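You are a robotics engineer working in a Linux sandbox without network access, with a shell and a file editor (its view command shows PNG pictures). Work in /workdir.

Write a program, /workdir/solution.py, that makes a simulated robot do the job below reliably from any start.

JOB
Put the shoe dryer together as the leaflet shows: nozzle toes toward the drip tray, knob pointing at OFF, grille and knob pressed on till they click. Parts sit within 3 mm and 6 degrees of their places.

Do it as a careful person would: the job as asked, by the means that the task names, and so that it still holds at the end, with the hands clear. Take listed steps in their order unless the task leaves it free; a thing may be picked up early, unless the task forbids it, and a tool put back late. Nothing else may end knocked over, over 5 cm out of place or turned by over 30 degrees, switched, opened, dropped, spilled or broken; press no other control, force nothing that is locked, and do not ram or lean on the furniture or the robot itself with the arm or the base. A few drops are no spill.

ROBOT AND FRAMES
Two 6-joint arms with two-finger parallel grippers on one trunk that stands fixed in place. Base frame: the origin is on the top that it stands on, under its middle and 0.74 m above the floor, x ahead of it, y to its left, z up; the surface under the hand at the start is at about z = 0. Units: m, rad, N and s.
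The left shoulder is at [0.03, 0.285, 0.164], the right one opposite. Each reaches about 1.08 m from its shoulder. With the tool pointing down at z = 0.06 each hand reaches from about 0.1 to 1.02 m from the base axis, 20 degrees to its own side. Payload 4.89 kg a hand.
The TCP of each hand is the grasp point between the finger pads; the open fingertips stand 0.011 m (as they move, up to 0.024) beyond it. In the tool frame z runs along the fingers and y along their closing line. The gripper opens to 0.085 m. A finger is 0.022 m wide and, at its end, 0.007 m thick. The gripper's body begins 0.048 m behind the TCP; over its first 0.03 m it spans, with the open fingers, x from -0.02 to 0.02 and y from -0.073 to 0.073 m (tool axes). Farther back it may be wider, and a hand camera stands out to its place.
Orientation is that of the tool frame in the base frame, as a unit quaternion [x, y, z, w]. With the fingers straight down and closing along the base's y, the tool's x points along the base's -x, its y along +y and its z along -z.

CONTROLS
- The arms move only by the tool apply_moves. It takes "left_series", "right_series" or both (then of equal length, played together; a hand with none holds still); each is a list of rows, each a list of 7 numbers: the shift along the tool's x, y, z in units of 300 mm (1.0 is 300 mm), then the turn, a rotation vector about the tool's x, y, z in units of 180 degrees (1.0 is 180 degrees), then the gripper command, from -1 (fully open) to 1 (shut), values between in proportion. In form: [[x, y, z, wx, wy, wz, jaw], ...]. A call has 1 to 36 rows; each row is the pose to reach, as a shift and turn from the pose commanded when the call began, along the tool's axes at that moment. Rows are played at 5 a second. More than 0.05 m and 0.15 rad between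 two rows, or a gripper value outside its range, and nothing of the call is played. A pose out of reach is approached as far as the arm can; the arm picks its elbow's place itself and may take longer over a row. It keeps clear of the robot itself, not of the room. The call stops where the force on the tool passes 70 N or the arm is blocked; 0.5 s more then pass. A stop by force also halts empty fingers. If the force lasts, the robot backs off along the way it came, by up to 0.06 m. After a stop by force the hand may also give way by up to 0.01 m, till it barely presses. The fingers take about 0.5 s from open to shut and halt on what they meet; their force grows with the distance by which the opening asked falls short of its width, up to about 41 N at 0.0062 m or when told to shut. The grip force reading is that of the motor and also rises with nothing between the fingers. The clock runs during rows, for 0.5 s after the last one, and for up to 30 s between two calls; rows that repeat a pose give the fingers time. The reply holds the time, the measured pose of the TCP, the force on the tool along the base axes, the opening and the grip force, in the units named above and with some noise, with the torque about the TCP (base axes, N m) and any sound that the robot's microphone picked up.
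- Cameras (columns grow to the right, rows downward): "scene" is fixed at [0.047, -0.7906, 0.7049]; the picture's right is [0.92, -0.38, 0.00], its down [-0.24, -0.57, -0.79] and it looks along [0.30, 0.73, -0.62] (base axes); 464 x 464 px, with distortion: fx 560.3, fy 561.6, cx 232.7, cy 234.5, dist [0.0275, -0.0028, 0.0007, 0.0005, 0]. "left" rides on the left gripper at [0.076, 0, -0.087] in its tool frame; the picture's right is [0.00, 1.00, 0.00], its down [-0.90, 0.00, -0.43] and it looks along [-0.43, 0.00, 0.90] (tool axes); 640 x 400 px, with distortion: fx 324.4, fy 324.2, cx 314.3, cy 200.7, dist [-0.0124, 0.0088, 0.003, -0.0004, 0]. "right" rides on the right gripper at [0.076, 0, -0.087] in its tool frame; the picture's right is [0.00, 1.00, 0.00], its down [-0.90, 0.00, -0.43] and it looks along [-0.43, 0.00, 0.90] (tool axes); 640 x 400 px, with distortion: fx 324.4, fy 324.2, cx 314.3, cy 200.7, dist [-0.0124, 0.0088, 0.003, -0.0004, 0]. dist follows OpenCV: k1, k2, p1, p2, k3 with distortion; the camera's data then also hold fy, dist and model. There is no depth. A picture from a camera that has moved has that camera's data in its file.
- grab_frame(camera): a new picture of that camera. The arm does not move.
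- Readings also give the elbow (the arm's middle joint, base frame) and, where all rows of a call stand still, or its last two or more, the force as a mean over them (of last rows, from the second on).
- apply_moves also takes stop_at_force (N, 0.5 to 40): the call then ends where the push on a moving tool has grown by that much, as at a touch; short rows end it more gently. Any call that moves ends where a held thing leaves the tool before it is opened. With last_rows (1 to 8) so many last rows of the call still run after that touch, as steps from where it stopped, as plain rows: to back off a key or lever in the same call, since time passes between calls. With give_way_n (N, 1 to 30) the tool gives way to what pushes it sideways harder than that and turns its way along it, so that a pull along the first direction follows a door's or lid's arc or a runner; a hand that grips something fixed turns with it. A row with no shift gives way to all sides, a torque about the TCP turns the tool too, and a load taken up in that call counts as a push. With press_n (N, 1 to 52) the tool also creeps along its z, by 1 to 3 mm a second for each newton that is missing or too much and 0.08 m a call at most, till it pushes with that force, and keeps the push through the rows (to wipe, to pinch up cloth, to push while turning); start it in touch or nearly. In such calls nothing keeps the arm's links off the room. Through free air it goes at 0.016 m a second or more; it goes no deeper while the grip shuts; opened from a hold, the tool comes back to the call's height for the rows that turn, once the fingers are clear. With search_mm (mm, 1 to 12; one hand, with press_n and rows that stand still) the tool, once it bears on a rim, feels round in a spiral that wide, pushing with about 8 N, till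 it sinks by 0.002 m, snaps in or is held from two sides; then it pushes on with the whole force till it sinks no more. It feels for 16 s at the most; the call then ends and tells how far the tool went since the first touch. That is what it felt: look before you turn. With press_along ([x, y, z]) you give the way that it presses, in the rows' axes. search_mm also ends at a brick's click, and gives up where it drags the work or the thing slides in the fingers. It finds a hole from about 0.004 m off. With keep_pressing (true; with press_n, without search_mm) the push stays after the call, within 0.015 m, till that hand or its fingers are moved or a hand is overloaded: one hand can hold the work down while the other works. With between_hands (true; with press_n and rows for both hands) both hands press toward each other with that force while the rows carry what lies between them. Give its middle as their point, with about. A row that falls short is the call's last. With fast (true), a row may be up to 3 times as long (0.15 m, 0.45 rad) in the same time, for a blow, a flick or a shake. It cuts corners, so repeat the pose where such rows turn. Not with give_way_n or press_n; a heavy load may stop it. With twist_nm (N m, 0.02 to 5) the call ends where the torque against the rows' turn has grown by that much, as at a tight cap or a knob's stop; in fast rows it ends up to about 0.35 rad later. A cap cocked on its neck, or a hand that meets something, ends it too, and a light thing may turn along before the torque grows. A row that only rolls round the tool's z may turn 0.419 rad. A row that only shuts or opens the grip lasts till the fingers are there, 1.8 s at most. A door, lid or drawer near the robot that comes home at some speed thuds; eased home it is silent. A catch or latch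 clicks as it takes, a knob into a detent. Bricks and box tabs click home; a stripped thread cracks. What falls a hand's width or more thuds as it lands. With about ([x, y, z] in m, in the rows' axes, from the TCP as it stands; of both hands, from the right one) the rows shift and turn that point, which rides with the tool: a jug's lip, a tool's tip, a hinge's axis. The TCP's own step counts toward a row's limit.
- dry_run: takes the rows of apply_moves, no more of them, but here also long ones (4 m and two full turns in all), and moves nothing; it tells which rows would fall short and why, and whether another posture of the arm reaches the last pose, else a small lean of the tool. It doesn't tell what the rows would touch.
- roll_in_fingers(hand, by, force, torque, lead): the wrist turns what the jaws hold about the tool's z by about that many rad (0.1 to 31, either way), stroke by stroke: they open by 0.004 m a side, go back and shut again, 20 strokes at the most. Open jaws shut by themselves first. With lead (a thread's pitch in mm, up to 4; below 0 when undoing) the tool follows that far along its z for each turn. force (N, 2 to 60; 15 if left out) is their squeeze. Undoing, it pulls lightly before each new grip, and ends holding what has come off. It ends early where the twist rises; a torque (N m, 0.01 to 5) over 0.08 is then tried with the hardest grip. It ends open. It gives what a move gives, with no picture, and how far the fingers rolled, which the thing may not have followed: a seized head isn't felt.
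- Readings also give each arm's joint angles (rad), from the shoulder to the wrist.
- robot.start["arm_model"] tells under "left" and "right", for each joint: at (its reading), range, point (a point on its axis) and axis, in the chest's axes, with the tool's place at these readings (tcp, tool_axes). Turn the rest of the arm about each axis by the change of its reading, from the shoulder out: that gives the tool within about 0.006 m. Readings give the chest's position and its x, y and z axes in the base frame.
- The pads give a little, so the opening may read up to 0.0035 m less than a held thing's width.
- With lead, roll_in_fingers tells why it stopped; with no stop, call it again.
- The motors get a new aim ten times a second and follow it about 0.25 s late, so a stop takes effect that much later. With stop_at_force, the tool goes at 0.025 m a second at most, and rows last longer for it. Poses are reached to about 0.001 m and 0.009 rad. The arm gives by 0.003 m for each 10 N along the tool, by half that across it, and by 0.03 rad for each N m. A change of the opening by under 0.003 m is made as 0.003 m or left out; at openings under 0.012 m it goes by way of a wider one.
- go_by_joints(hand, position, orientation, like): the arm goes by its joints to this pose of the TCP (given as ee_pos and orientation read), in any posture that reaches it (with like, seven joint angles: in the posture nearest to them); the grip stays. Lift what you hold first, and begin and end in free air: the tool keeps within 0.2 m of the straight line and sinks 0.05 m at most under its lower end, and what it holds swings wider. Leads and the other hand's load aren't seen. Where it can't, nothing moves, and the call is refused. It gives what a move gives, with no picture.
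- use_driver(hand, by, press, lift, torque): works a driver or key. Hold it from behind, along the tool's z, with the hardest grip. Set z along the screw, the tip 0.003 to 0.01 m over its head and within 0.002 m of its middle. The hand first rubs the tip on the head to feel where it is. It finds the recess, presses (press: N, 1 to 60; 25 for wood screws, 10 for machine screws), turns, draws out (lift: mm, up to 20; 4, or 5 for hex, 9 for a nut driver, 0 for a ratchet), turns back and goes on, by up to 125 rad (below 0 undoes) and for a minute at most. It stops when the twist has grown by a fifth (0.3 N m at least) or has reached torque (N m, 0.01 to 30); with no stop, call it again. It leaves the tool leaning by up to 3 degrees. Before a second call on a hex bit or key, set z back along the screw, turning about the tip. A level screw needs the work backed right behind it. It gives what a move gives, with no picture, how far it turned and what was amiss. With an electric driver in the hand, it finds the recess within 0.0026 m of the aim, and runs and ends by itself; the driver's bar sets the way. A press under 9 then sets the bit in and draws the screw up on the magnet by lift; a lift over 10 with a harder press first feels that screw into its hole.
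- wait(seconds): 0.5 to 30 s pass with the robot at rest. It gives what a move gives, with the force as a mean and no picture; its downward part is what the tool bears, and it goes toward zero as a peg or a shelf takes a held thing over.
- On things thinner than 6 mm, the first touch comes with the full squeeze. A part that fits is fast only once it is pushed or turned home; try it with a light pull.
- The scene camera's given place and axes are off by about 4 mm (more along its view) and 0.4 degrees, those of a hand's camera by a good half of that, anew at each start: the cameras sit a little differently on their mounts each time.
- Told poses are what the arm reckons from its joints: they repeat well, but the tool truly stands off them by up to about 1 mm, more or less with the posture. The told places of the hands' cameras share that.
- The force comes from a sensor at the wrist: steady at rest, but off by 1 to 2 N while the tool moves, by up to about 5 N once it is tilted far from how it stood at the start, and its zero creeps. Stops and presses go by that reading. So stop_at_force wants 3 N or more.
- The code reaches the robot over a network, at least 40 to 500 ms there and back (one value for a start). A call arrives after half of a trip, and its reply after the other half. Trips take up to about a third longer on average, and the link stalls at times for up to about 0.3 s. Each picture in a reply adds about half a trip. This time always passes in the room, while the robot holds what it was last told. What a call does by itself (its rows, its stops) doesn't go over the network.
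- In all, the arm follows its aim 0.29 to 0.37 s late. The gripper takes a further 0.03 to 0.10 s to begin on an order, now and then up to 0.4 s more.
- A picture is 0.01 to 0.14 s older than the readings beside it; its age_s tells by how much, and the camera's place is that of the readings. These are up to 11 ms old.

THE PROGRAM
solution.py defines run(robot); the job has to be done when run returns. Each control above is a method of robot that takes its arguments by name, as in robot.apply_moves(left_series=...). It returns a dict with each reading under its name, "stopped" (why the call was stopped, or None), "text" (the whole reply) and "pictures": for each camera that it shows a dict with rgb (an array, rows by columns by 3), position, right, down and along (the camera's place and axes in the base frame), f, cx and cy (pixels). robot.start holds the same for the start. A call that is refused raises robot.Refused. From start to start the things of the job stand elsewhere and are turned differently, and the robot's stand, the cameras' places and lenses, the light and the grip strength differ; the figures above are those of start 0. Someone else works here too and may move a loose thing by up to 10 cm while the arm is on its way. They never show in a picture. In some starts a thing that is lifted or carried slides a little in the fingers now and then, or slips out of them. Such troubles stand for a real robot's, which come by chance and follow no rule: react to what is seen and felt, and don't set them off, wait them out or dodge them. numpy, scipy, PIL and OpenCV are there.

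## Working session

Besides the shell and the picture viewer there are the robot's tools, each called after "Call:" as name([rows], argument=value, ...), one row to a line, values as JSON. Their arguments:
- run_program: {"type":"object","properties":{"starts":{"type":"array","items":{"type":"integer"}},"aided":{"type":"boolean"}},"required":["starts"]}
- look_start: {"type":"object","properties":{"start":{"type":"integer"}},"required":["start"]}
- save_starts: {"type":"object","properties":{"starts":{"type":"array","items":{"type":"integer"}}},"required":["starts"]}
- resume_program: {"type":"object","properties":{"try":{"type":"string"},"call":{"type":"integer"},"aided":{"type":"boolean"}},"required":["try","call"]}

Start 0 reads:
time_s: 0.0
left_ee_pos: [0.5324, 0.1766, 0.3038]
left_orientation: [0.0, 1.0, 0.0, 0.0]
left_ft_force: [0.0, 0.0, 0.0]
left_ft_torque: [0.0, 0.0, 0.0]
left_grip_width: 0.0853
left_grasp_force: 0.2
left_joint angles: [0.22, 0.058, 0.0, 1.621, 1.679, 1.571, 0.22]
left_elbow: [0.082, 0.4082, 0.588]
right_ee_pos: [0.4994, -0.2558, 0.3628]
right_orientation: [0.0, 1.0, 0.0, 0.0]
right_ft_force: [0.0, 0.0, 0.0]
right_ft_torque: [0.0, 0.0, 0.0]
right_grip_width: 0.0853
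right_grasp_force: 0.1
right_joint angles: [0.068, -0.099, 0.0, 1.625, 1.525, 1.571, 0.068]
right_elbow: [0.017, -0.4161, 0.5869]
chest position: [0.0001, 0.0001, 0.1642]
chest axes: [[1.0, 0.0, 0.0], [0.0, 1.0, 0.0], [0.0, 0.0, 1.0]]
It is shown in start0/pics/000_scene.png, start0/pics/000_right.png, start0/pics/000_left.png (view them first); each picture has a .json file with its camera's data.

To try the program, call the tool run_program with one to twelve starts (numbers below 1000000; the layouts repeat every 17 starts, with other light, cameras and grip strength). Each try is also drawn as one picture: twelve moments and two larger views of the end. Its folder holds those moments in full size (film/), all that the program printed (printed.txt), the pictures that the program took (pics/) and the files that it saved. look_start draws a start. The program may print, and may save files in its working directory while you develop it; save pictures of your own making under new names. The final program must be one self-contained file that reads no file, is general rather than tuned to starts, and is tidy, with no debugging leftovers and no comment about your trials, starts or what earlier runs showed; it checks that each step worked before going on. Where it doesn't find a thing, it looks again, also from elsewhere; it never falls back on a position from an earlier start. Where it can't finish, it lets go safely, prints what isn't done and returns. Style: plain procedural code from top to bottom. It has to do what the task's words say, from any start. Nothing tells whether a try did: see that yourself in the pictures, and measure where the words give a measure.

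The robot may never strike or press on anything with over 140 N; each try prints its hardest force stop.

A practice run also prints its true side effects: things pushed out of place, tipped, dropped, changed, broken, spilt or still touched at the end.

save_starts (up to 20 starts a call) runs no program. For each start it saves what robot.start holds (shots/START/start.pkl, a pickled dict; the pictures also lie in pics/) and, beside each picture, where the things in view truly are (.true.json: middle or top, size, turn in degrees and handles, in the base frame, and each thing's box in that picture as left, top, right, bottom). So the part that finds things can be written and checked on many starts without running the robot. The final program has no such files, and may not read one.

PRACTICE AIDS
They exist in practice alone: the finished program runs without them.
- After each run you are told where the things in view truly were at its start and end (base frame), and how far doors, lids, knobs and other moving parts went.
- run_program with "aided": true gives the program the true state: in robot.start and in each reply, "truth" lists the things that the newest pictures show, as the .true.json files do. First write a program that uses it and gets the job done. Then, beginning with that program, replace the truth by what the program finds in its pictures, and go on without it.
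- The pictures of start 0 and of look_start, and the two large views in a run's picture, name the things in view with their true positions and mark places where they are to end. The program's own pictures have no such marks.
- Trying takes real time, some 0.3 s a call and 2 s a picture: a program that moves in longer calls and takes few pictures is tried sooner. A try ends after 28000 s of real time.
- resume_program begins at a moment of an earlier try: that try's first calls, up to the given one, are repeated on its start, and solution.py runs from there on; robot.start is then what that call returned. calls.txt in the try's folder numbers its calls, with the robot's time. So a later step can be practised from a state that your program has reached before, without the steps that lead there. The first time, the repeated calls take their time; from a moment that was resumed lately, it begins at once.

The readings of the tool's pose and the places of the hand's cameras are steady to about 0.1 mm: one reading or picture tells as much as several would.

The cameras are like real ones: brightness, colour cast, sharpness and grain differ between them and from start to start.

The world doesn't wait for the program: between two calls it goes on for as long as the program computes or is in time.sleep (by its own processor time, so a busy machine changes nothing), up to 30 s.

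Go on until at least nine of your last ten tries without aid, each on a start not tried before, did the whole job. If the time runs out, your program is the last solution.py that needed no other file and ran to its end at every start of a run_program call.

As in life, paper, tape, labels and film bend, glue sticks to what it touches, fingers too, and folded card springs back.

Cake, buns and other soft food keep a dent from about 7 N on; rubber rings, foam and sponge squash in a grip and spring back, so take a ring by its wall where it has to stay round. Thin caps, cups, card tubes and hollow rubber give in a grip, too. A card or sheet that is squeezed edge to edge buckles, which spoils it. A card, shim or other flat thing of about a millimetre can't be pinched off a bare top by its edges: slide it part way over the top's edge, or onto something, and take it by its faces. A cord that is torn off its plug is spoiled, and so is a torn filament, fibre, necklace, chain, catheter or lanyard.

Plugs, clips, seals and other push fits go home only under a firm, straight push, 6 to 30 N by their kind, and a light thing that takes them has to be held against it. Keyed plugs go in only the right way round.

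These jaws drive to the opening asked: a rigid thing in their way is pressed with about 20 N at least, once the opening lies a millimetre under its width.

```bash
cd /workdir && ls -laR . | head -50 && cat start0/pics/*.json; nproc; free -g; python3 -c "import cv2, scipy, numpy; print(cv2.__version__, scipy.__version__, numpy.__version__)"
```

```text
.:
total 16
drwxr-xr-x  4 agent agent 4096 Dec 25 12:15 .
drwxr-xr-x 22 root  root  4096 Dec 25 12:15 ..
drwxr-xr-x  2 agent agent 4096 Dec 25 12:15 pics
drwxr-xr-x  3 agent agent 4096 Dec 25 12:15 start0

./pics:
total 8
drwxr-xr-x 2 agent agent 4096 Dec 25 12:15 .
drwxr-xr-x 4 agent agent 4096 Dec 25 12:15 ..

./start0:
total 12
drwxr-xr-x 3 agent agent 4096 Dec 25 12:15 .
drwxr-xr-x 4 agent agent 4096 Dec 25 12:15 ..
drwxr-xr-x 2 agent agent 4096 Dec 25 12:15 pics

./start0/pics:
total 1004
drwxr-xr-x 2 agent agent   4096 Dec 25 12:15 .
drwxr-xr-x 3 agent agent   4096 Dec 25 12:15 ..
-rw-r--r-- 1 agent agent    269 Jan  1  1970 000_left.json
-rw-r--r-- 1 agent agent 287377 Jan  1  1970 000_left.png
-rw-r--r-- 1 agent agent    269 Jan  1  1970 000_right.json
-rw-r--r-- 1 agent agent 373672 Jan  1  1970 000_right.png
-rw-r--r-- 1 agent agent    275 Jan  1  1970 000_scene.json
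-rw-r--r-- 1 agent agent 337290 Jan  1  1970 000_scene.png
{"position": [0.4566, 0.1765, 0.3908], "right": [-0.0009, 1.0, 0.0003], "down": [0.9028, 0.0007, 0.43], "along": [0.43, 0.0005, -0.9028], "f": 324.4, "cx": 314.3, "cy": 200.7, "fy": 324.2, "dist": [-0.0124, 0.0088, 0.003, -0.0004, 0], "model": "radial", "age_s": 0.025}{"position": [0.4234, -0.2554, 0.4491], "right": [-0.0012, 1.0, 0.0004], "down": [0.9028, 0.001, 0.43], "along": [0.43, 0.0008, -0.9028], "f": 324.4, "cx": 314.3, "cy": 200.7, "fy": 324.2, "dist": [-0.0124, 0.0088, 0.003, -0.0004, 0], "model": "radial", "age_s": 0.053}{"position": [0.047, -0.7906, 0.7049], "right": [0.9236, -0.3833, 0.0], "down": [-0.2373, -0.572, -0.7852], "along": [0.3009, 0.7252, -0.6193], "f": 560.3, "cx": 232.7, "cy": 234.5, "fy": 561.6, "dist": [0.0275, -0.0028, 0.0007, 0.0005, 0], "model": "radial", "age_s": 0.029}2
               total        used        free      shared  buff/cache   available
Mem:               3           0           3           0           0           3
Swap:              0           0           0
4.12.0 1.16.1 2.3.5
```

View /workdir/start0/pics/000_scene.png

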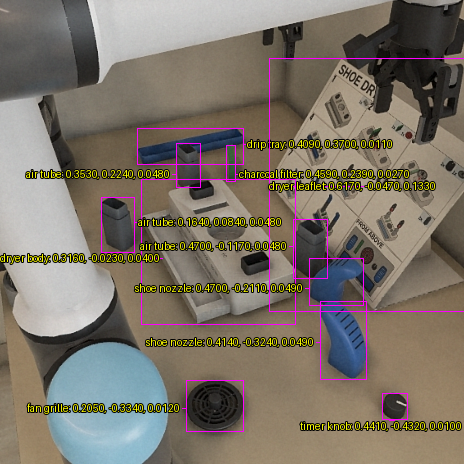

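View /workdir/start0/pics/000_right.png

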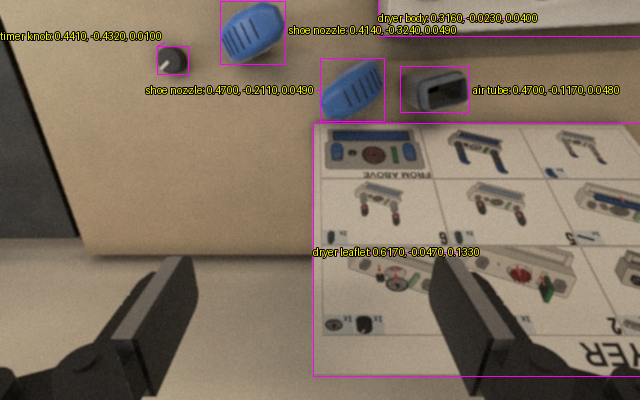

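View /workdir/start0/pics/000_left.png

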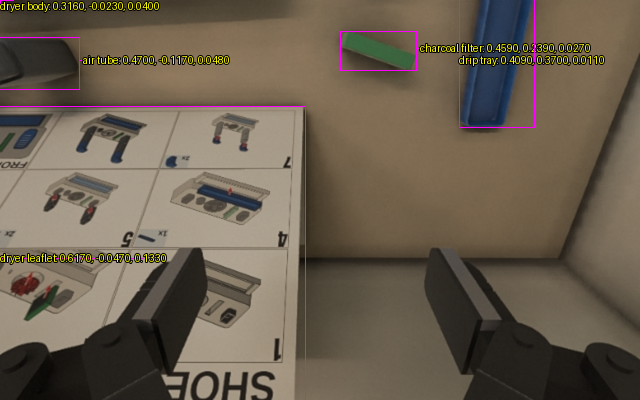

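Call:
save_starts(starts=[0,1,2,3,4,5,6,7,8,9,10,11,12,13,14,15,16])

```text
shots/0: start.pkl, pics/000_scene.true.json, pics/000_right.true.json, pics/000_left.true.json
shots/1: start.pkl, pics/000_scene.true.json, pics/000_right.true.json, pics/000_left.true.json
shots/2: start.pkl, pics/000_scene.true.json, pics/000_right.true.json, pics/000_left.true.json
shots/3: start.pkl, pics/000_scene.true.json, pics/000_right.true.json, pics/000_left.true.json
shots/4: start.pkl, pics/000_scene.true.json, pics/000_right.true.json, pics/000_left.true.json
shots/5: start.pkl, pics/000_scene.true.json, pics/000_right.true.json, pics/000_left.true.json
shots/6: start.pkl, pics/000_scene.true.json, pics/000_right.true.json, pics/000_left.true.json
shots/7: start.pkl, pics/000_scene.true.json, pics/000_right.true.json, pics/000_left.true.json
shots/8: start.pkl, pics/000_scene.true.json, pics/000_right.true.json, pics/000_left.true.json
shots/9: start.pkl, pics/000_scene.true.json, pics/000_right.true.json, pics/000_left.true.json
shots/10: start.pkl, pics/000_scene.true.json, pics/000_right.true.json, pics/000_left.true.json
shots/11: start.pkl, pics/000_scene.true.json, pics/000_right.true.json, pics/000_left.true.json
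shots/12: start.pkl, pics/000_scene.true.json, pics/000_right.true.json, pics/000_left.true.json
shots/13: start.pkl, pics/000_scene.true.json, pics/000_right.true.json, pics/000_left.true.json
shots/14: start.pkl, pics/000_scene.true.json, pics/000_right.true.json, pics/000_left.true.json
shots/15: start.pkl, pics/000_scene.true.json, pics/000_right.true.json, pics/000_left.true.json
shots/16: start.pkl, pics/000_scene.true.json, pics/000_right.true.json, pics/000_left.true.json
```

Call:
look_start(start=1)

```text
time_s: 0.0
left_ee_pos: [0.5286, 0.1878, 0.2827]
left_orientation: [0.0, 1.0, 0.0, 0.0]
left_ft_force: [0.0, 0.0, 0.0]
left_ft_torque: [0.0, 0.0, 0.0]
left_grip_width: 0.0851
left_grasp_force: 0.1
left_joint angles: [0.201, 0.045, 0.0, 1.689, 1.733, 1.571, 0.202]
left_elbow: [0.077, 0.409, 0.5889]
right_ee_pos: [0.5302, -0.1844, 0.2913]
right_orientation: [0.0, 1.0, 0.0, 0.0]
right_ft_force: [0.0, 0.0, 0.0]
right_ft_torque: [0.0, 0.0, 0.0]
right_grip_width: 0.0851
right_grasp_force: 0.1
right_joint angles: [0.208, 0.047, 0.0, 1.665, 1.712, 1.571, 0.208]
right_elbow: [0.0781, -0.409, 0.5891]
chest position: [-0.0, -0.0, 0.1638]
chest axes: [[1.0, 0.0, 0.0], [0.0, 1.0, 0.0], [0.0, 0.0, 1.0]]
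pictures: runs/002_start1/pics/000_scene.png, runs/002_start1/pics/000_right.png, runs/002_start1/pics/000_left.png
```

```bash
cd /workdir && cat shots/0/pics/000_scene.true.json | python3 -m json.tool --compact; echo; python3 -c "
import pickle
s=pickle.load(open('shots/0/start.pkl','rb'))
for k,v in s.items():
    if k=='pictures':
        for c,p in v.items(): print(c,{a:(b if a!='rgb' else b.shape) for a,b in p.items()})
    else: print(k,v)
"; ls shots/0/pics
```

```text
{"time_s":0.0,"things":[{"name":"dryer body","centre":[0.316,-0.023,0.04],"size":[0.32,0.18,0.08],"yaw":-87.0,"tilt":0,"foot_top_z":[0.0,0.08],"box":[141,179,295,324]},{"name":"charcoal filter","centre":[0.459,0.239,0.027],"size":[0.014,0.07,0.054],"yaw":162.0,"tilt":0,"foot_top_z":[0.0,0.054],"box":[226,145,235,181]},{"name":"drip tray","centre":[0.409,0.37,0.011],"size":[0.26,0.045,0.022],"yaw":1.0,"tilt":0,"foot_top_z":[0.0,0.022],"box":[137,128,243,164]},{"name":"air tube","centre":[0.353,0.224,0.048],"size":[0.036,0.052,0.095],"yaw":-170.0,"tilt":0,"foot_top_z":[0.0,0.095],"box":[176,143,200,187]},{"name":"air tube","centre":[0.47,-0.117,0.048],"size":[0.036,0.052,0.095],"yaw":15.0,"tilt":0,"foot_top_z":[0.0,0.095],"box":[293,219,327,278]},{"name":"air tube","centre":[0.164,0.084,0.048],"size":[0.036,0.052,0.095],"yaw":-147.0,"tilt":0,"foot_top_z":[0.0,0.095],"box":[101,197,134,252]},{"name":"shoe nozzle","centre":[0.47,-0.211,0.049],"size":[0.042,0.08,0.099],"yaw":27.0,"tilt":0,"foot_top_z":[0.0,0.099],"box":[309,258,363,305]},{"name":"shoe nozzle","centre":[0.414,-0.324,0.049],"size":[0.042,0.08,0.099],"yaw":-156.0,"tilt":0,"foot_top_z":[0.0,0.099],"box":[320,301,366,379]},{"name":"fan grille","centre":[0.205,-0.334,0.012],"size":[0.082,0.082,0.024],"yaw":-172.0,"tilt":0,"foot_top_z":[0.0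,0.024],"box":[186,380,243,431]},{"name":"timer knob","centre":[0.441,-0.432,0.01],"size":[0.031,0.032,0.02],"yaw":-141.0,"tilt":0,"foot_top_z":[0.0,0.02],"box":[382,393,407,419]},{"name":"dryer leaflet","centre":[0.617,-0.047,0.133],"size":[0.42,0.193,0.265],"yaw":-90.0,"tilt":0,"foot_top_z":[0.0,0.265],"box":[269,58,469,311]}]}

stopped None
text time_s: 0.0
left_ee_pos: [0.5324, 0.1766, 0.3038]
left_orientation: [0.0, 1.0, 0.0, 0.0]
left_ft_force: [0.0, 0.0, 0.0]
left_ft_torque: [0.0, 0.0, 0.0]
left_grip_width: 0.0853
left_grasp_force: 0.2
left_joint angles: [0.22, 0.058, 0.0, 1.621, 1.679, 1.571, 0.22]
left_elbow: [0.082, 0.4082, 0.588]
right_ee_pos: [0.4994, -0.2558, 0.3628]
right_orientation: [0.0, 1.0, 0.0, 0.0]
right_ft_force: [0.0, 0.0, 0.0]
right_ft_torque: [0.0, 0.0, 0.0]
right_grip_width: 0.0853
right_grasp_force: 0.1
right_joint angles: [0.068, -0.099, 0.0, 1.625, 1.525, 1.571, 0.068]
right_elbow: [0.017, -0.4161, 0.5869]
chest position: [0.0001, 0.0001, 0.1642]
chest axes: [[1.0, 0.0, 0.0], [0.0, 1.0, 0.0], [0.0, 0.0, 1.0]]
time_s 0.0
left_ee_pos [0.5324, 0.1766, 0.3038]
left_orientation [0.0, 1.0, 0.0, 0.0]
left_ft_force [0.0, 0.0, 0.0]
left_ft_torque [0.0, 0.0, 0.0]
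left_grip_width 0.0853
left_grasp_force 0.2
left_joint angles [0.22, 0.058, 0.0, 1.621, 1.679, 1.571, 0.22]
left_elbow [0.082, 0.4082, 0.588]
right_ee_pos [0.4994, -0.2558, 0.3628]
right_orientation [0.0, 1.0, 0.0, 0.0]
right_ft_force [0.0, 0.0, 0.0]
right_ft_torque [0.0, 0.0, 0.0]
right_grip_width 0.0853
right_grasp_force 0.1
right_joint angles [0.068, -0.099, 0.0, 1.625, 1.525, 1.571, 0.068]
right_elbow [0.017, -0.4161, 0.5869]
chest position [0.0001, 0.0001, 0.1642]
chest axes [[1.0, 0.0, 0.0], [0.0, 1.0, 0.0], [0.0, 0.0, 1.0]]
scene {'position': array([ 0.047 , -0.7906,  0.7049]), 'right': array([ 0.9236, -0.3833,  0.    ]), 'down': array([-0.2373, -0.572 , -0.7852]), 'along': array([ 0.3009,  0.7252, -0.6193]), 'f': 560.3, 'cx': 232.7, 'cy': 234.5, 'fy': 561.6, 'dist': array([ 0.0275, -0.0028,  0.0007,  0.0005,  0.    ]), 'model': 'radial', 'age_s': 0.029, 'rgb': (464, 464, 3)}
right {'position': array([ 0.4234, -0.2554,  0.4491]), 'right': array([-1.2e-03,  1.0e+00,  4.0e-04]), 'down': array([0.9028, 0.001 , 0.43  ]), 'along': array([ 4.300e-01,  8.000e-04, -9.028e-01]), 'f': 324.4, 'cx': 314.3, 'cy': 200.7, 'fy': 324.2, 'dist': array([-0.0124,  0.0088,  0.003 , -0.0004,  0.    ]), 'model': 'radial', 'age_s': 0.053, 'rgb': (400, 640, 3)}
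left {'position': array([0.4566, 0.1765, 0.3908]), 'right': array([-9.e-04,  1.e+00,  3.e-04]), 'down': array([9.028e-01, 7.000e-04, 4.300e-01]), 'along': array([ 4.300e-01,  5.000e-04, -9.028e-01]), 'f': 324.4, 'cx': 314.3, 'cy': 200.7, 'fy': 324.2, 'dist': array([-0.0124,  0.0088,  0.003 , -0.0004,  0.    ]), 'model': 'radial', 'age_s': 0.025, 'rgb': (400, 640, 3)}
arm_model {'left': {'at': [0.22078, 0.05742, 0.0, 1.62176, 1.67953, 1.57097, 0.22009], 'range': [[-2.96706, 2.96706], [-1.65806, 1.95477], [0.0, 0.0], [0.03491, 2.86234], [-1.15192, 4.76475], [-2.96706, 2.96706], [-3.05433, 3.05433]], 'point': [[0.06, 0.42, 0.0], [0.0298, 0.2853, 0.0], [0.0298, 0.2853, 0.0], [0.0823, 0.4078, 0.4243], [0.4625, 0.3225, 0.3819], [0.4347, 0.1986, 0.3819], [0.5323, 0.1767, 0.2819]], 'axis': [[0.0, 0.0, -1.0], [0.2189, 0.9757, 0.0], [0.0, 0.0, 0.0], [0.2189, 0.9757, 0.0], [-0.2189, -0.9757, 0.0], [0.9757, -0.2189, 0.0004], [-0.0004, 0.0, 1.0]], 'slides': [False, False, False, False, False, False, False], 'tcp': [0.5324, 0.1767, 0.1399], 'tool_axes': [[-1.0, 0.0005, -0.0004], [0.0005, 1.0, 0.0], [0.0004, 0.0, -1.0]]}, 'right': {'at': [0.06772, -0.09966, 0.0, 1.62508, 1.52594, 1.57062, 0.06772], 'range': [[-2.96706, 2.96706], [-1.65806, 1.95477], [0.0, 0.0], [0.03491, 2.86234], [-1.15192, 4.76475], [-2.96706, 2.96706], [-3.05433, 3.05433]], 'point': [[0.06, -0.42, 0.0], [0.0507, -0.2823, 0.0], [0.0507, -0.2823, 0.0], [0.0174, -0.4159, 0.4229], [0.4081, -0.3894, 0.4407], [0.3995, -0.2627, 0.4407], [0.4993, -0.2559, 0.3407]], 'axis': [[0.0, 0.0, 1.0], [-0.0676, 0.9977, 0.0], [0.0, 0.0, 0.0], [-0.0676, 0.9977, 0.0], [0.0676, -0.9977, 0.0], [-0.9977, -0.0676, -0.0004], [0.0004, 0.0003, -1.0]], 'slides': [False, False, False, False, False, False, False], 'tcp': [0.4993, -0.2559, 0.1987],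 'tool_axes': [[-1.0, 0.0, -0.0004], [0.0, 1.0, 0.0003], [0.0004, 0.0003, -1.0]]}}
000_left.json
000_left.png
000_left.true.json
000_right.json
000_right.png
000_right.true.json
000_scene.json
000_scene.png
000_scene.true.json
```

View /workdir/runs/002_start1/pics/000_scene.png

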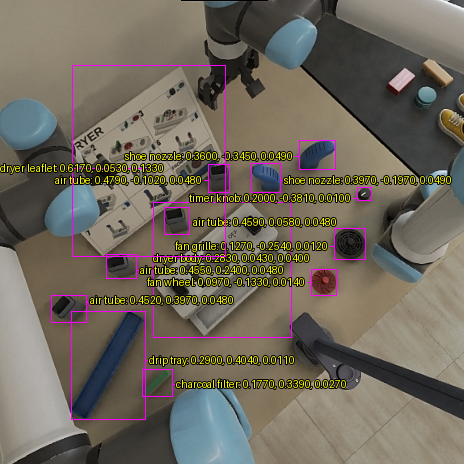

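```bash
cd /workdir && cat > lay.py <<'E'
import json,pickle,sys
for s in range(17):
    th={}
    for c in ['scene','left','right']:
        for t in json.load(open(f'shots/{s}/pics/000_{c}.true.json'))['things']:
            th[(t['name'],tuple(t['centre']))]=t
    st=pickle.load(open(f'shots/{s}/start.pkl','rb'))
    print('start',s,'cam',st['pictures']['scene']['position'],st['pictures']['scene']['rgb'].shape,st['pictures']['left']['rgb'].shape,st['pictures']['left']['f'],st['left_ee_pos'],st['right_ee_pos'])
    print('   ', '; '.join(f"{k[0]} {k[1][0]:.3f},{k[1][1]:.3f} {t['yaw']:.0f}"+(f" tilt{t['tilt']}" if t['tilt'] else '') for k,t in sorted(th.items())))
E
python3 lay.py; python3 - <<'E'
import json,glob,collections
d=collections.defaultdict(set)
for f in glob.glob('/workdir/shots/*/pics/*.true.json'):
    for t in json.load(open(f))['things']:
        d[t['name']].add((tuple(t['size']),tuple(t['foot_top_z']),tuple(k for k in t if k not in('name','centre','size','yaw','tilt','foot_top_z','box'))))
for k,v in d.items(): print(k,v)
E
```

```text
start 0 cam [ 0.047  -0.7906  0.7049] (464, 464, 3) (400, 640, 3) 324.4 [0.5324, 0.1766, 0.3038] [0.4994, -0.2558, 0.3628]
    air tube 0.164,0.084 -147; air tube 0.353,0.224 -170; air tube 0.470,-0.117 15; charcoal filter 0.459,0.239 162; drip tray 0.409,0.370 1; dryer body 0.316,-0.023 -87; dryer leaflet 0.617,-0.047 -90; fan grille 0.205,-0.334 -172; shoe nozzle 0.414,-0.324 -156; shoe nozzle 0.470,-0.211 27; timer knob 0.441,-0.432 -141
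start 1 cam [0.0824 0.1712 1.1175] (464, 464, 3) (400, 640, 3) 324.4 [0.5286, 0.1878, 0.2827] [0.5302, -0.1844, 0.2913]
    air tube 0.452,0.397 -168; air tube 0.455,0.240 -24; air tube 0.459,0.058 -26; air tube 0.479,-0.102 149; charcoal filter 0.177,0.339 3; drip tray 0.290,0.404 -68; dryer body 0.283,0.043 -88; dryer leaflet 0.617,0.053 -90; fan grille 0.127,-0.254 -125; fan wheel 0.097,-0.133 9; shoe nozzle 0.360,-0.345 -37; shoe nozzle 0.397,-0.197 136; timer knob 0.200,-0.381 -4
start 2 cam [-0.5273 -1.8152  1.284 ] (464, 464, 3) (400, 640, 3) 324.4 [0.4928, 0.2688, 0.355] [0.6534, -0.282, 0.2721]
    air tube 0.150,0.322 80; air tube 0.354,0.402 -94; air tube 0.366,0.327 113; air tube 0.544,0.306 0; charcoal filter 0.536,0.232 -128; drip tray 0.259,0.277 -77; dryer body 0.304,-0.052 -91; dryer leaflet 0.563,-0.061 -91; fan wheel 0.483,-0.354 -7; shoe nozzle 0.328,-0.332 133; shoe nozzle 0.357,-0.480 84; timer knob 0.208,-0.419 8
start 3 cam [-0.0353  0.073   1.0686] (464, 464, 3) (400, 640, 3) 324.4 [0.5227, 0.2034, 0.3462] [0.5549, -0.271, 0.2788]
    air tube 0.373,0.295 -148; air tube 0.387,0.221 -86; air tube 0.440,0.010 -159; air tube 0.492,0.274 -7; charcoal filter 0.432,0.142 175; drip tray 0.107,0.201 -101; dryer body 0.283,-0.074 -95; dryer leaflet 0.617,-0.047 -90; fan grille 0.273,-0.361 62; fan wheel 0.075,-0.283 -157; shoe nozzle 0.401,-0.438 0; shoe nozzle 0.448,-0.259 -42; timer knob 0.177,-0.371 -44
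start 4 cam [-0.2906 -1.4057  1.1512] (464, 464, 3) (400, 640, 3) 324.4 [0.5812, 0.2332, 0.3418] [0.5676, -0.3195, 0.3054]
    air tube 0.371,0.333 -13; air tube 0.439,0.098 -44; air tube 0.445,0.230 115; air tube 0.447,-0.038 -162; charcoal filter 0.185,0.382 90; drip tray 0.202,0.211 25; dryer body 0.303,-0.047 -90; dryer leaflet 0.617,-0.047 -90; fan grille 0.229,-0.417 170; shoe nozzle 0.438,-0.300 85; shoe nozzle 0.444,-0.405 -66; timer knob 0.427,-0.521 45
start 5 cam [ 0.055  -0.8398  0.4569] (464, 464, 3) (400, 640, 3) 324.4 [0.5217, 0.4237, 0.3147] [0.5568, -0.0662, 0.3463]
    air tube 0.109,0.170 151; air tube 0.409,0.268 -180; air tube 0.441,0.058 -5; air tube 0.453,-0.016 141; charcoal filter 0.455,0.400 106; drip tray 0.240,0.384 -75; dryer body 0.303,0.053 -90; dryer leaflet 0.617,0.053 -90; fan grille 0.199,-0.208 -49; fan wheel 0.354,-0.205 -9; shoe nozzle 0.443,-0.191 -7; shoe nozzle 0.504,-0.330 -167; timer knob 0.362,-0.329 -56
start 6 cam [-0.0826  0.08    1.0891] (464, 464, 3) (400, 640, 3) 324.4 [0.5621, 0.2451, 0.3372] [0.5603, -0.202, 0.3144]
    air tube 0.288,0.223 -11; air tube 0.381,0.236 -144; air tube 0.412,0.382 125; air tube 0.477,0.091 177; charcoal filter 0.320,0.311 63; drip tray 0.128,0.217 -143; dryer body 0.330,-0.056 -4; dryer leaflet 0.617,-0.047 -90; fan grille 0.219,-0.349 -102; fan wheel 0.037,-0.280 -104; shoe nozzle 0.246,-0.219 73; shoe nozzle 0.400,-0.291 129; timer knob 0.345,-0.465 106
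start 7 cam [-0.2731 -1.3792  1.1418] (464, 464, 3) (400, 640, 3) 324.4 [0.583, 0.1695, 0.3027] [0.5563, -0.2716, 0.3118]
    air tube 0.405,0.177 88; air tube 0.429,0.252 28; air tube 0.455,-0.060 -83; charcoal filter 0.508,0.206 95; drip tray 0.113,0.125 85; dryer body 0.303,-0.047 -90; dryer leaflet 0.611,-0.074 -86; fan grille 0.202,-0.408 -168; fan wheel 0.196,-0.301 -175; shoe nozzle 0.362,-0.438 151; shoe nozzle 0.388,-0.284 -119; timer knob 0.244,-0.507 72
start 8 cam [-0.2244  0.1363  1.4583] (464, 464, 3) (400, 640, 3) 324.4 [0.3051, 0.24, 0.365] [0.5526, -0.1018, 0.3151]
    air tube 0.134,0.233 86; air tube 0.359,0.249 41; air tube 0.369,0.417 -73; air tube 0.425,0.199 -5; charcoal filter 0.356,0.337 -26; drip tray 0.266,0.360 -97; dryer body 0.269,-0.003 166; dryer leaflet 0.599,-0.016 -90; fan grille 0.109,-0.277 148; fan wheel 0.222,-0.198 166; shoe nozzle 0.369,-0.193 96; shoe nozzle 0.387,-0.299 -108; timer knob 0.454,-0.377 114
start 9 cam [-0.1011  0.0121  0.84  ] (464, 464, 3) (400, 640, 3) 324.4 [0.4608, 0.4542, 0.2981] [0.5571, -0.0677, 0.342]
    air tube 0.312,0.299 -156; air tube 0.436,0.419 144; air tube 0.448,0.334 -101; charcoal filter 0.025,0.202 76; drip tray 0.184,0.375 -90; dryer body 0.250,0.051 -92; dryer leaflet 0.509,0.046 -104; fan grille 0.199,-0.317 -31; fan wheel -0.025,-0.131 0; shoe nozzle 0.287,-0.189 37; shoe nozzle 0.434,-0.303 40; timer knob 0.293,-0.308 -41
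start 10 cam [0.0487 0.0812 1.1263] (464, 464, 3) (400, 640, 3) 324.4 [0.6354, 0.1766, 0.2804] [0.6111, -0.3754, 0.3224]
    air tube 0.130,-0.049 166; air tube 0.162,0.115 -26; air tube 0.379,0.356 -54; air tube 0.457,0.034 -138; charcoal filter 0.473,0.161 -19; drip tray 0.131,0.266 1; dryer body 0.310,-0.045 -93; dryer leaflet 0.617,-0.076 -89; fan grille 0.199,-0.340 33; fan wheel 0.136,-0.205 -94; shoe nozzle 0.339,-0.414 -40; shoe nozzle 0.416,-0.287 -140; timer knob 0.403,-0.511 -134
start 11 cam [-0.7206 -1.6957  1.3006] (464, 464, 3) (400, 640, 3) 324.4 [0.6184, 0.2292, 0.328] [0.4997, -0.2555, 0.2783]
    air tube 0.137,0.120 -57; air tube 0.382,0.249 -35; air tube 0.442,-0.014 -5; air tube 0.442,0.341 157; charcoal filter 0.059,0.257 -1; drip tray 0.233,0.263 -90; dryer body 0.282,-0.067 90; dryer leaflet 0.616,-0.036 -91; fan grille 0.180,-0.355 -11; fan wheel 0.165,-0.506 -42; shoe nozzle 0.368,-0.284 -66; shoe nozzle 0.489,-0.332 -172; timer knob 0.277,-0.382 30
start 12 cam [-0.2754 -0.4417  1.2432] (464, 464, 3) (400, 640, 3) 324.4 [0.4749, 0.2988, 0.3606] [0.5514, -0.1041, 0.2661]
    air tube 0.056,0.182 88; air tube 0.331,0.516 169; air tube 0.405,0.334 29; air tube 0.413,0.095 -74; charcoal filter 0.144,0.242 75 tilt90; drip tray 0.216,0.401 -95; dryer body 0.272,0.085 -89; dryer leaflet 0.565,0.114 -91; fan grille 0.150,-0.282 139; fan wheel 0.082,-0.091 -163; shoe nozzle 0.209,-0.143 -87; shoe nozzle 0.319,-0.292 135
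start 13 cam [0.0434 0.0728 1.1307] (464, 464, 3) (400, 640, 3) 324.4 [0.5621, 0.4827, 0.3013] [0.5596, -0.0352, 0.3509]
    air tube 0.355,0.309 -111; air tube 0.438,0.030 -170; air tube 0.445,0.289 100; air tube 0.449,0.501 138; charcoal filter 0.490,0.371 102; drip tray 0.238,0.417 -100; dryer body 0.303,0.053 -90; dryer leaflet 0.589,0.016 -91; fan grille 0.259,-0.184 -80; fan wheel 0.128,-0.190 26; shoe nozzle 0.389,-0.386 88; shoe nozzle 0.426,-0.198 50; timer knob 0.248,-0.389 -110
start 14 cam [0.0219 0.2874 1.0655] (464, 464, 3) (400, 640, 3) 324.4 [0.4957, 0.2627, 0.311] [0.5191, -0.2127, 0.2804]
    air tube 0.143,0.106 78; air tube 0.297,0.366 42; air tube 0.448,0.183 113; air tube 0.465,0.022 58; charcoal filter 0.319,0.175 -166; drip tray 0.197,0.286 -98; dryer body 0.320,-0.059 -89; dryer leaflet 0.617,-0.037 -88; fan grille 0.195,-0.365 -99; fan wheel 0.137,-0.127 -87; shoe nozzle 0.379,-0.283 163; shoe nozzle 0.471,-0.394 50; timer knob 0.260,-0.456 -64
start 15 cam [ 0.0791 -0.0063  1.1195] (464, 464, 3) (400, 640, 3) 324.4 [0.5908, 0.3018, 0.2747] [0.5839, -0.2998, 0.3408]
    air tube 0.322,0.407 -97; air tube 0.363,0.302 60; air tube 0.469,-0.038 -82; air tube 0.477,0.077 -24; charcoal filter 0.399,0.199 17; drip tray 0.189,0.334 99; dryer body 0.301,-0.016 -91; dryer leaflet 0.618,0.023 -89; fan grille 0.147,-0.305 17; fan wheel 0.147,-0.198 17; shoe nozzle 0.370,-0.335 -81; shoe nozzle 0.490,-0.257 -180; timer knob 0.311,-0.410 50
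start 16 cam [ 0.003  -0.7312  0.5494] (464, 464, 3) (400, 640, 3) 324.4 [0.4998, 0.4591, 0.2681] [0.3869, 0.0348, 0.3426]
    air tube 0.327,0.466 10; air tube 0.349,0.373 138; air tube 0.437,0.490 23; charcoal filter 0.204,0.162 95; drip tray 0.245,0.421 -100; dryer body 0.387,0.062 -89; dryer leaflet 0.610,0.075 -91; fan wheel 0.160,-0.035 122; shoe nozzle 0.364,-0.165 110; shoe nozzle 0.516,-0.209 14; timer knob 0.253,-0.338 -164
dryer body {((0.32, 0.18, 0.08), (0.0, 0.08), ())}
fan wheel {((0.062, 0.064, 0.027), (0.0, 0.027), ())}
charcoal filter {((0.014, 0.07, 0.054), (0.0, 0.054), ()), ((0.014, 0.07, 0.054), (0.0, 0.014), ())}
drip tray {((0.26, 0.045, 0.022), (0.0, 0.022), ())}
air tube {((0.036, 0.052, 0.095), (0.0, 0.095), ())}
shoe nozzle {((0.042, 0.08, 0.099), (0.0, 0.099), ())}
fan grille {((0.082, 0.082, 0.024), (0.0, 0.024), ())}
timer knob {((0.031, 0.032, 0.02), (0.0, 0.02), ())}
dryer leaflet {((0.42, 0.193, 0.265), (0.0, 0.265), ())}
```

```bash
cd /workdir && python3 - <<'E'
from PIL import Image
ims=[Image.open(f'shots/{s}/pics/000_scene.png').convert('RGB') for s in range(17)]
print([i.size for i in ims])
for k in range(2):
    W=Image.new('RGB',(464*3,464*3))
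    for i,im in enumerate(ims[k*9:k*9+9]):
        W.paste(im.resize((464,464)),((i%3)*464,(i//3)*464))
    W.save(f'pics/scenes{k}.png')
E
```

```text
[(464, 464), (464, 464), (464, 464), (464, 464), (464, 464), (464, 464), (464, 464), (464, 464), (464, 464), (464, 464), (464, 464), (464, 464), (464, 464), (464, 464), (464, 464), (464, 464), (464, 464)]
```

View /workdir/pics/scenes0.png

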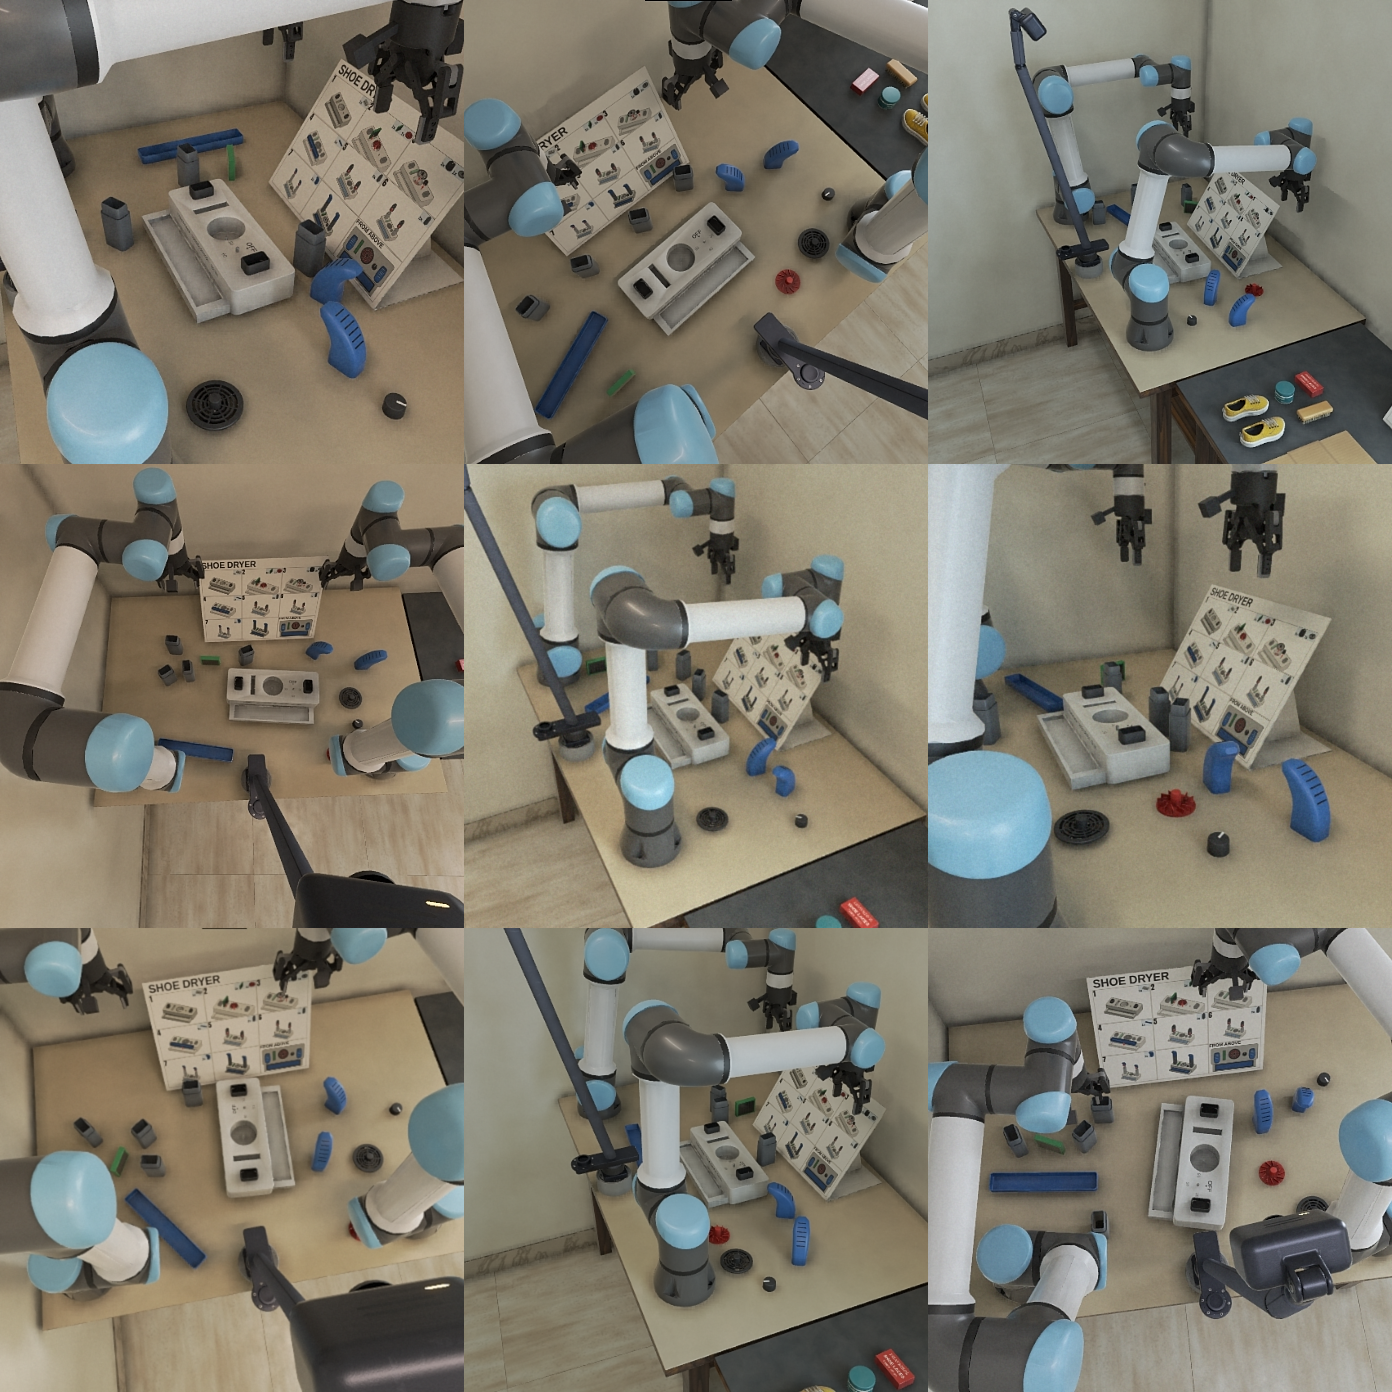

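View /workdir/pics/scenes1.png

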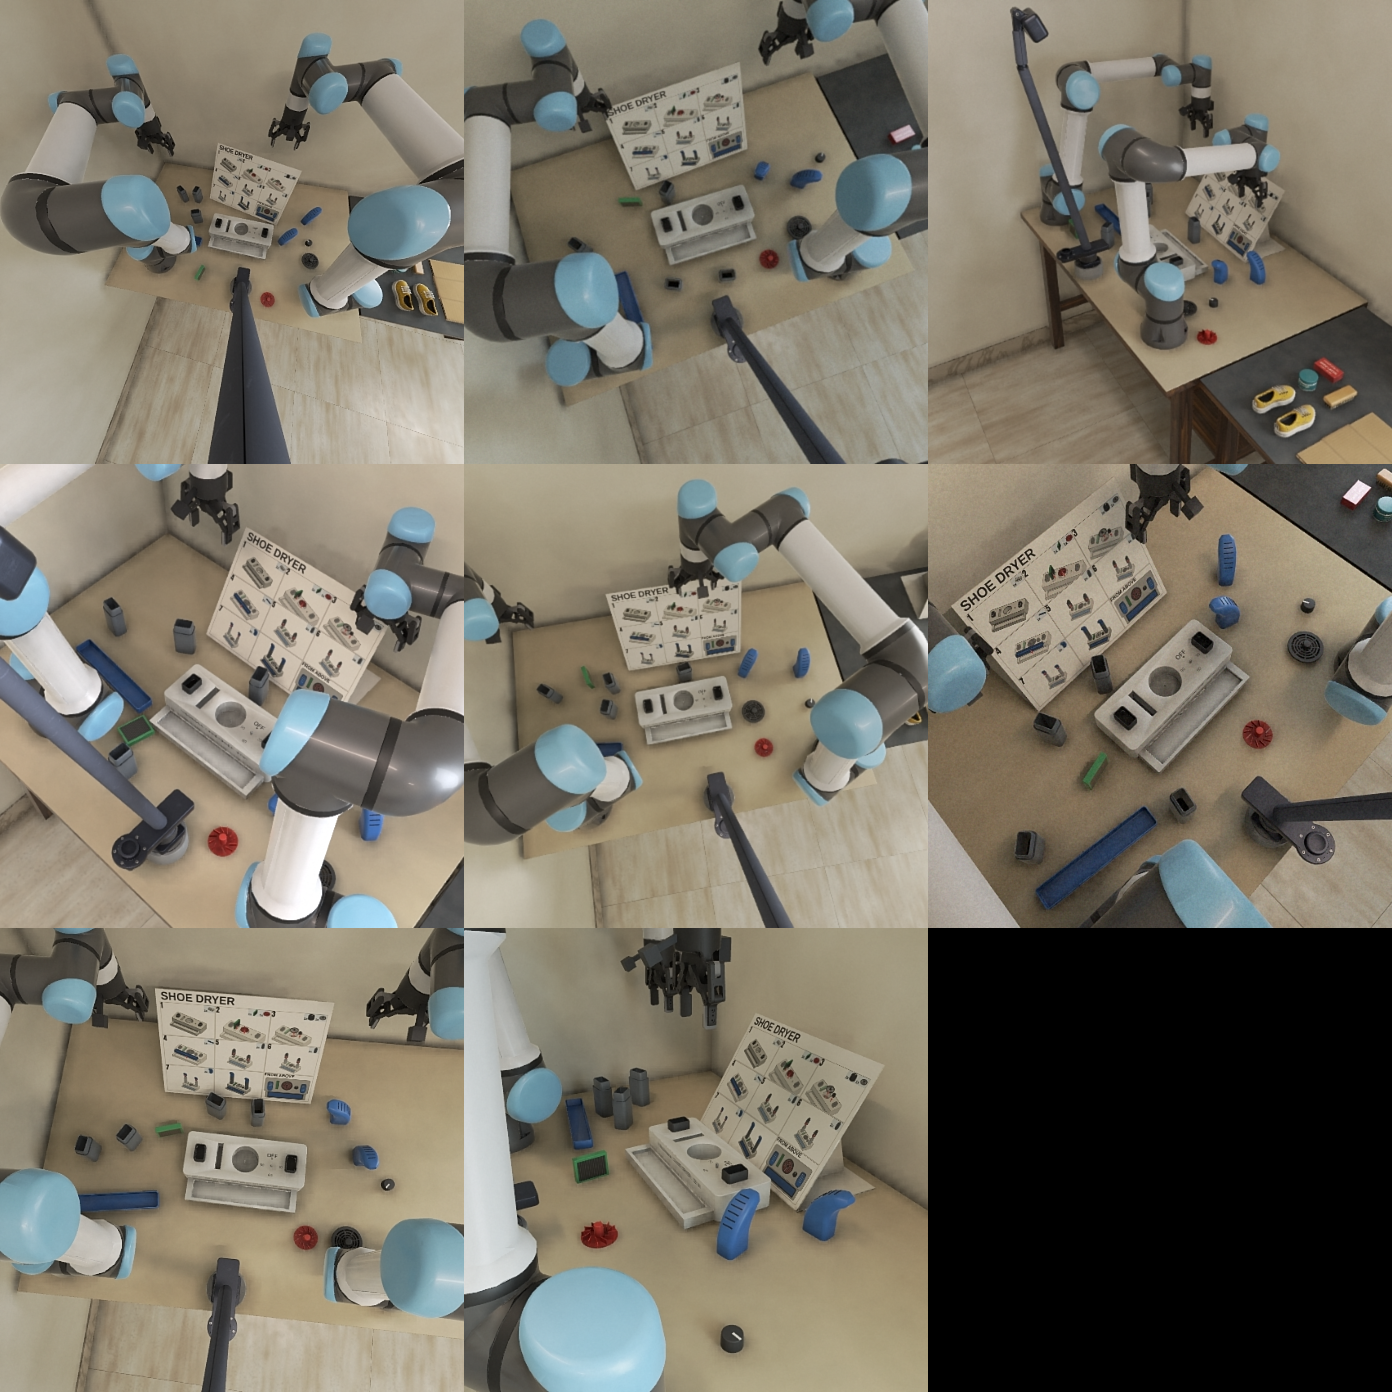

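```bash
mkdir -p /workdir/dev && cd /workdir && cat > dev/xlib.py <<'E'
import numpy as np, pickle, cv2, time
from scipy.spatial.transform import Rotation as Rot
S={}
def setup(robot):
    S['r']=robot; S['last']=robot.start; S['n']=0
    for h in('left','right'):
        S[h]=dict(p=np.array(robot.start[h+'_ee_pos'],float),R=Rot.from_quat(robot.start[h+'_orientation']).as_matrix(),jaw=-1.0)
def down(yaw,pitch=0.):
    return Rot.from_euler('z',yaw,degrees=True).as_matrix()@Rot.from_euler('y',pitch,degrees=True).as_matrix()@np.diag([-1.,1,-1])
def show(r,h,tag=''):
    print(tag,'t',r['time_s'],'stopped',r['stopped'],'pos',r[h+'_ee_pos'],'rpy',np.round(Rot.from_matrix(Rot.from_quat(r[h+'_orientation']).as_matrix()@np.diag([-1.,1,-1])).as_euler('xyz',degrees=True),2),'F',r[h+'_ft_force'],'T',r[h+'_ft_torque'],'w',r[h+'_grip_width'],'gf',r[h+'_grasp_force'],'q',r[h+'_joint angles'],[ (k,r[k]) for k in r if 'sound' in k],list(r.get('pictures',{})))
def go(h,p=None,R=None,jaw=None,step=0.04,rstep=0.14,hold=0,**kw):
    a=S[h]; p=a['p'] if p is None else np.array(p,float); R=a['R'] if R is None else R
    jaw=a['jaw'] if jaw is None else jaw
    d=a['R'].T@(p-a['p']); w=Rot.from_matrix(a['R'].T@R).as_rotvec()
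    n=max(1,int(np.ceil(max(np.linalg.norm(d)/step,np.linalg.norm(w)/rstep))))
    rows=[list(d*k/n/0.3)+list(w*k/n/np.pi)+[jaw] for k in range(1,n+1)]
    rows+=rows[-1:]*hold
    r=S['r'].apply_moves(**{h+'_series':[[float(x) for x in q] for q in rows]},**kw)
    a['p'],a['R'],a['jaw']=p,R,jaw
    if r['stopped'] or kw:
        a['p']=np.array(r[h+'_ee_pos'],float); a['R']=Rot.from_quat(r[h+'_orientation']).as_matrix()
    S['last']=r
    return r
def shot(h,name=None):
    r=S['r'].grab_frame(camera=h)
    pic=dict(r['pictures'][h]); pic['truth']=r.get('truth'); pic['hand']=h
    for k in r:
        if k.startswith(h+'_'): pic[k[len(h)+1:]]=r[k]
    if 'ee_pos' not in pic and h!='scene':
        for k in S['last']:
            if k.startswith(h+'_'): pic[k[len(h)+1:]]=S['last'][k]
    S['n']+=1
    name=name or f"v{S['n']:03d}"
    pickle.dump(pic,open(name+'.pkl','wb'))
    return r
def look(h,target,dist,yaw,pitch):
    R=down(yaw,pitch)
    cam=np.array(target)-dist*(R@np.array([-.43,0,.903]))
    return go(h,cam-R@np.array([.076,0,-.087]),R,hold=1)
E
cat dev/xlib.py > solution.py; cat >> solution.py <<'E'
def run(robot):
    setup(robot)
    print(robot.start.keys())
    r=go('left',[0.35,0.45,0.35]); print(r['text']); print(r.keys())
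    r=go('right',[0.42,-0.15,0.36]); show(r,'right')
    # leaflet
    n=np.array([-0.265,0,0.15]); n/=np.linalg.norm(n)
    for z,x in((0.20,0.645),(0.125,0.60),(0.05,0.555)):
        for y in(-0.18,-0.047,0.09):
            r=look('right',[x,y,z],0.21,0,-25); show(r,'right'); r=shot('right')
    print(r['text']); print(r.keys())
    r=go('right',[0.36,-0.1,0.30],down(0)); shot('right')
    for y in(-0.12,-0.02,0.08):
        r=look('right',[0.33,y,0.06],0.22,0,20); show(r,'right'); shot('right')
E
```

```text
(no output)
```

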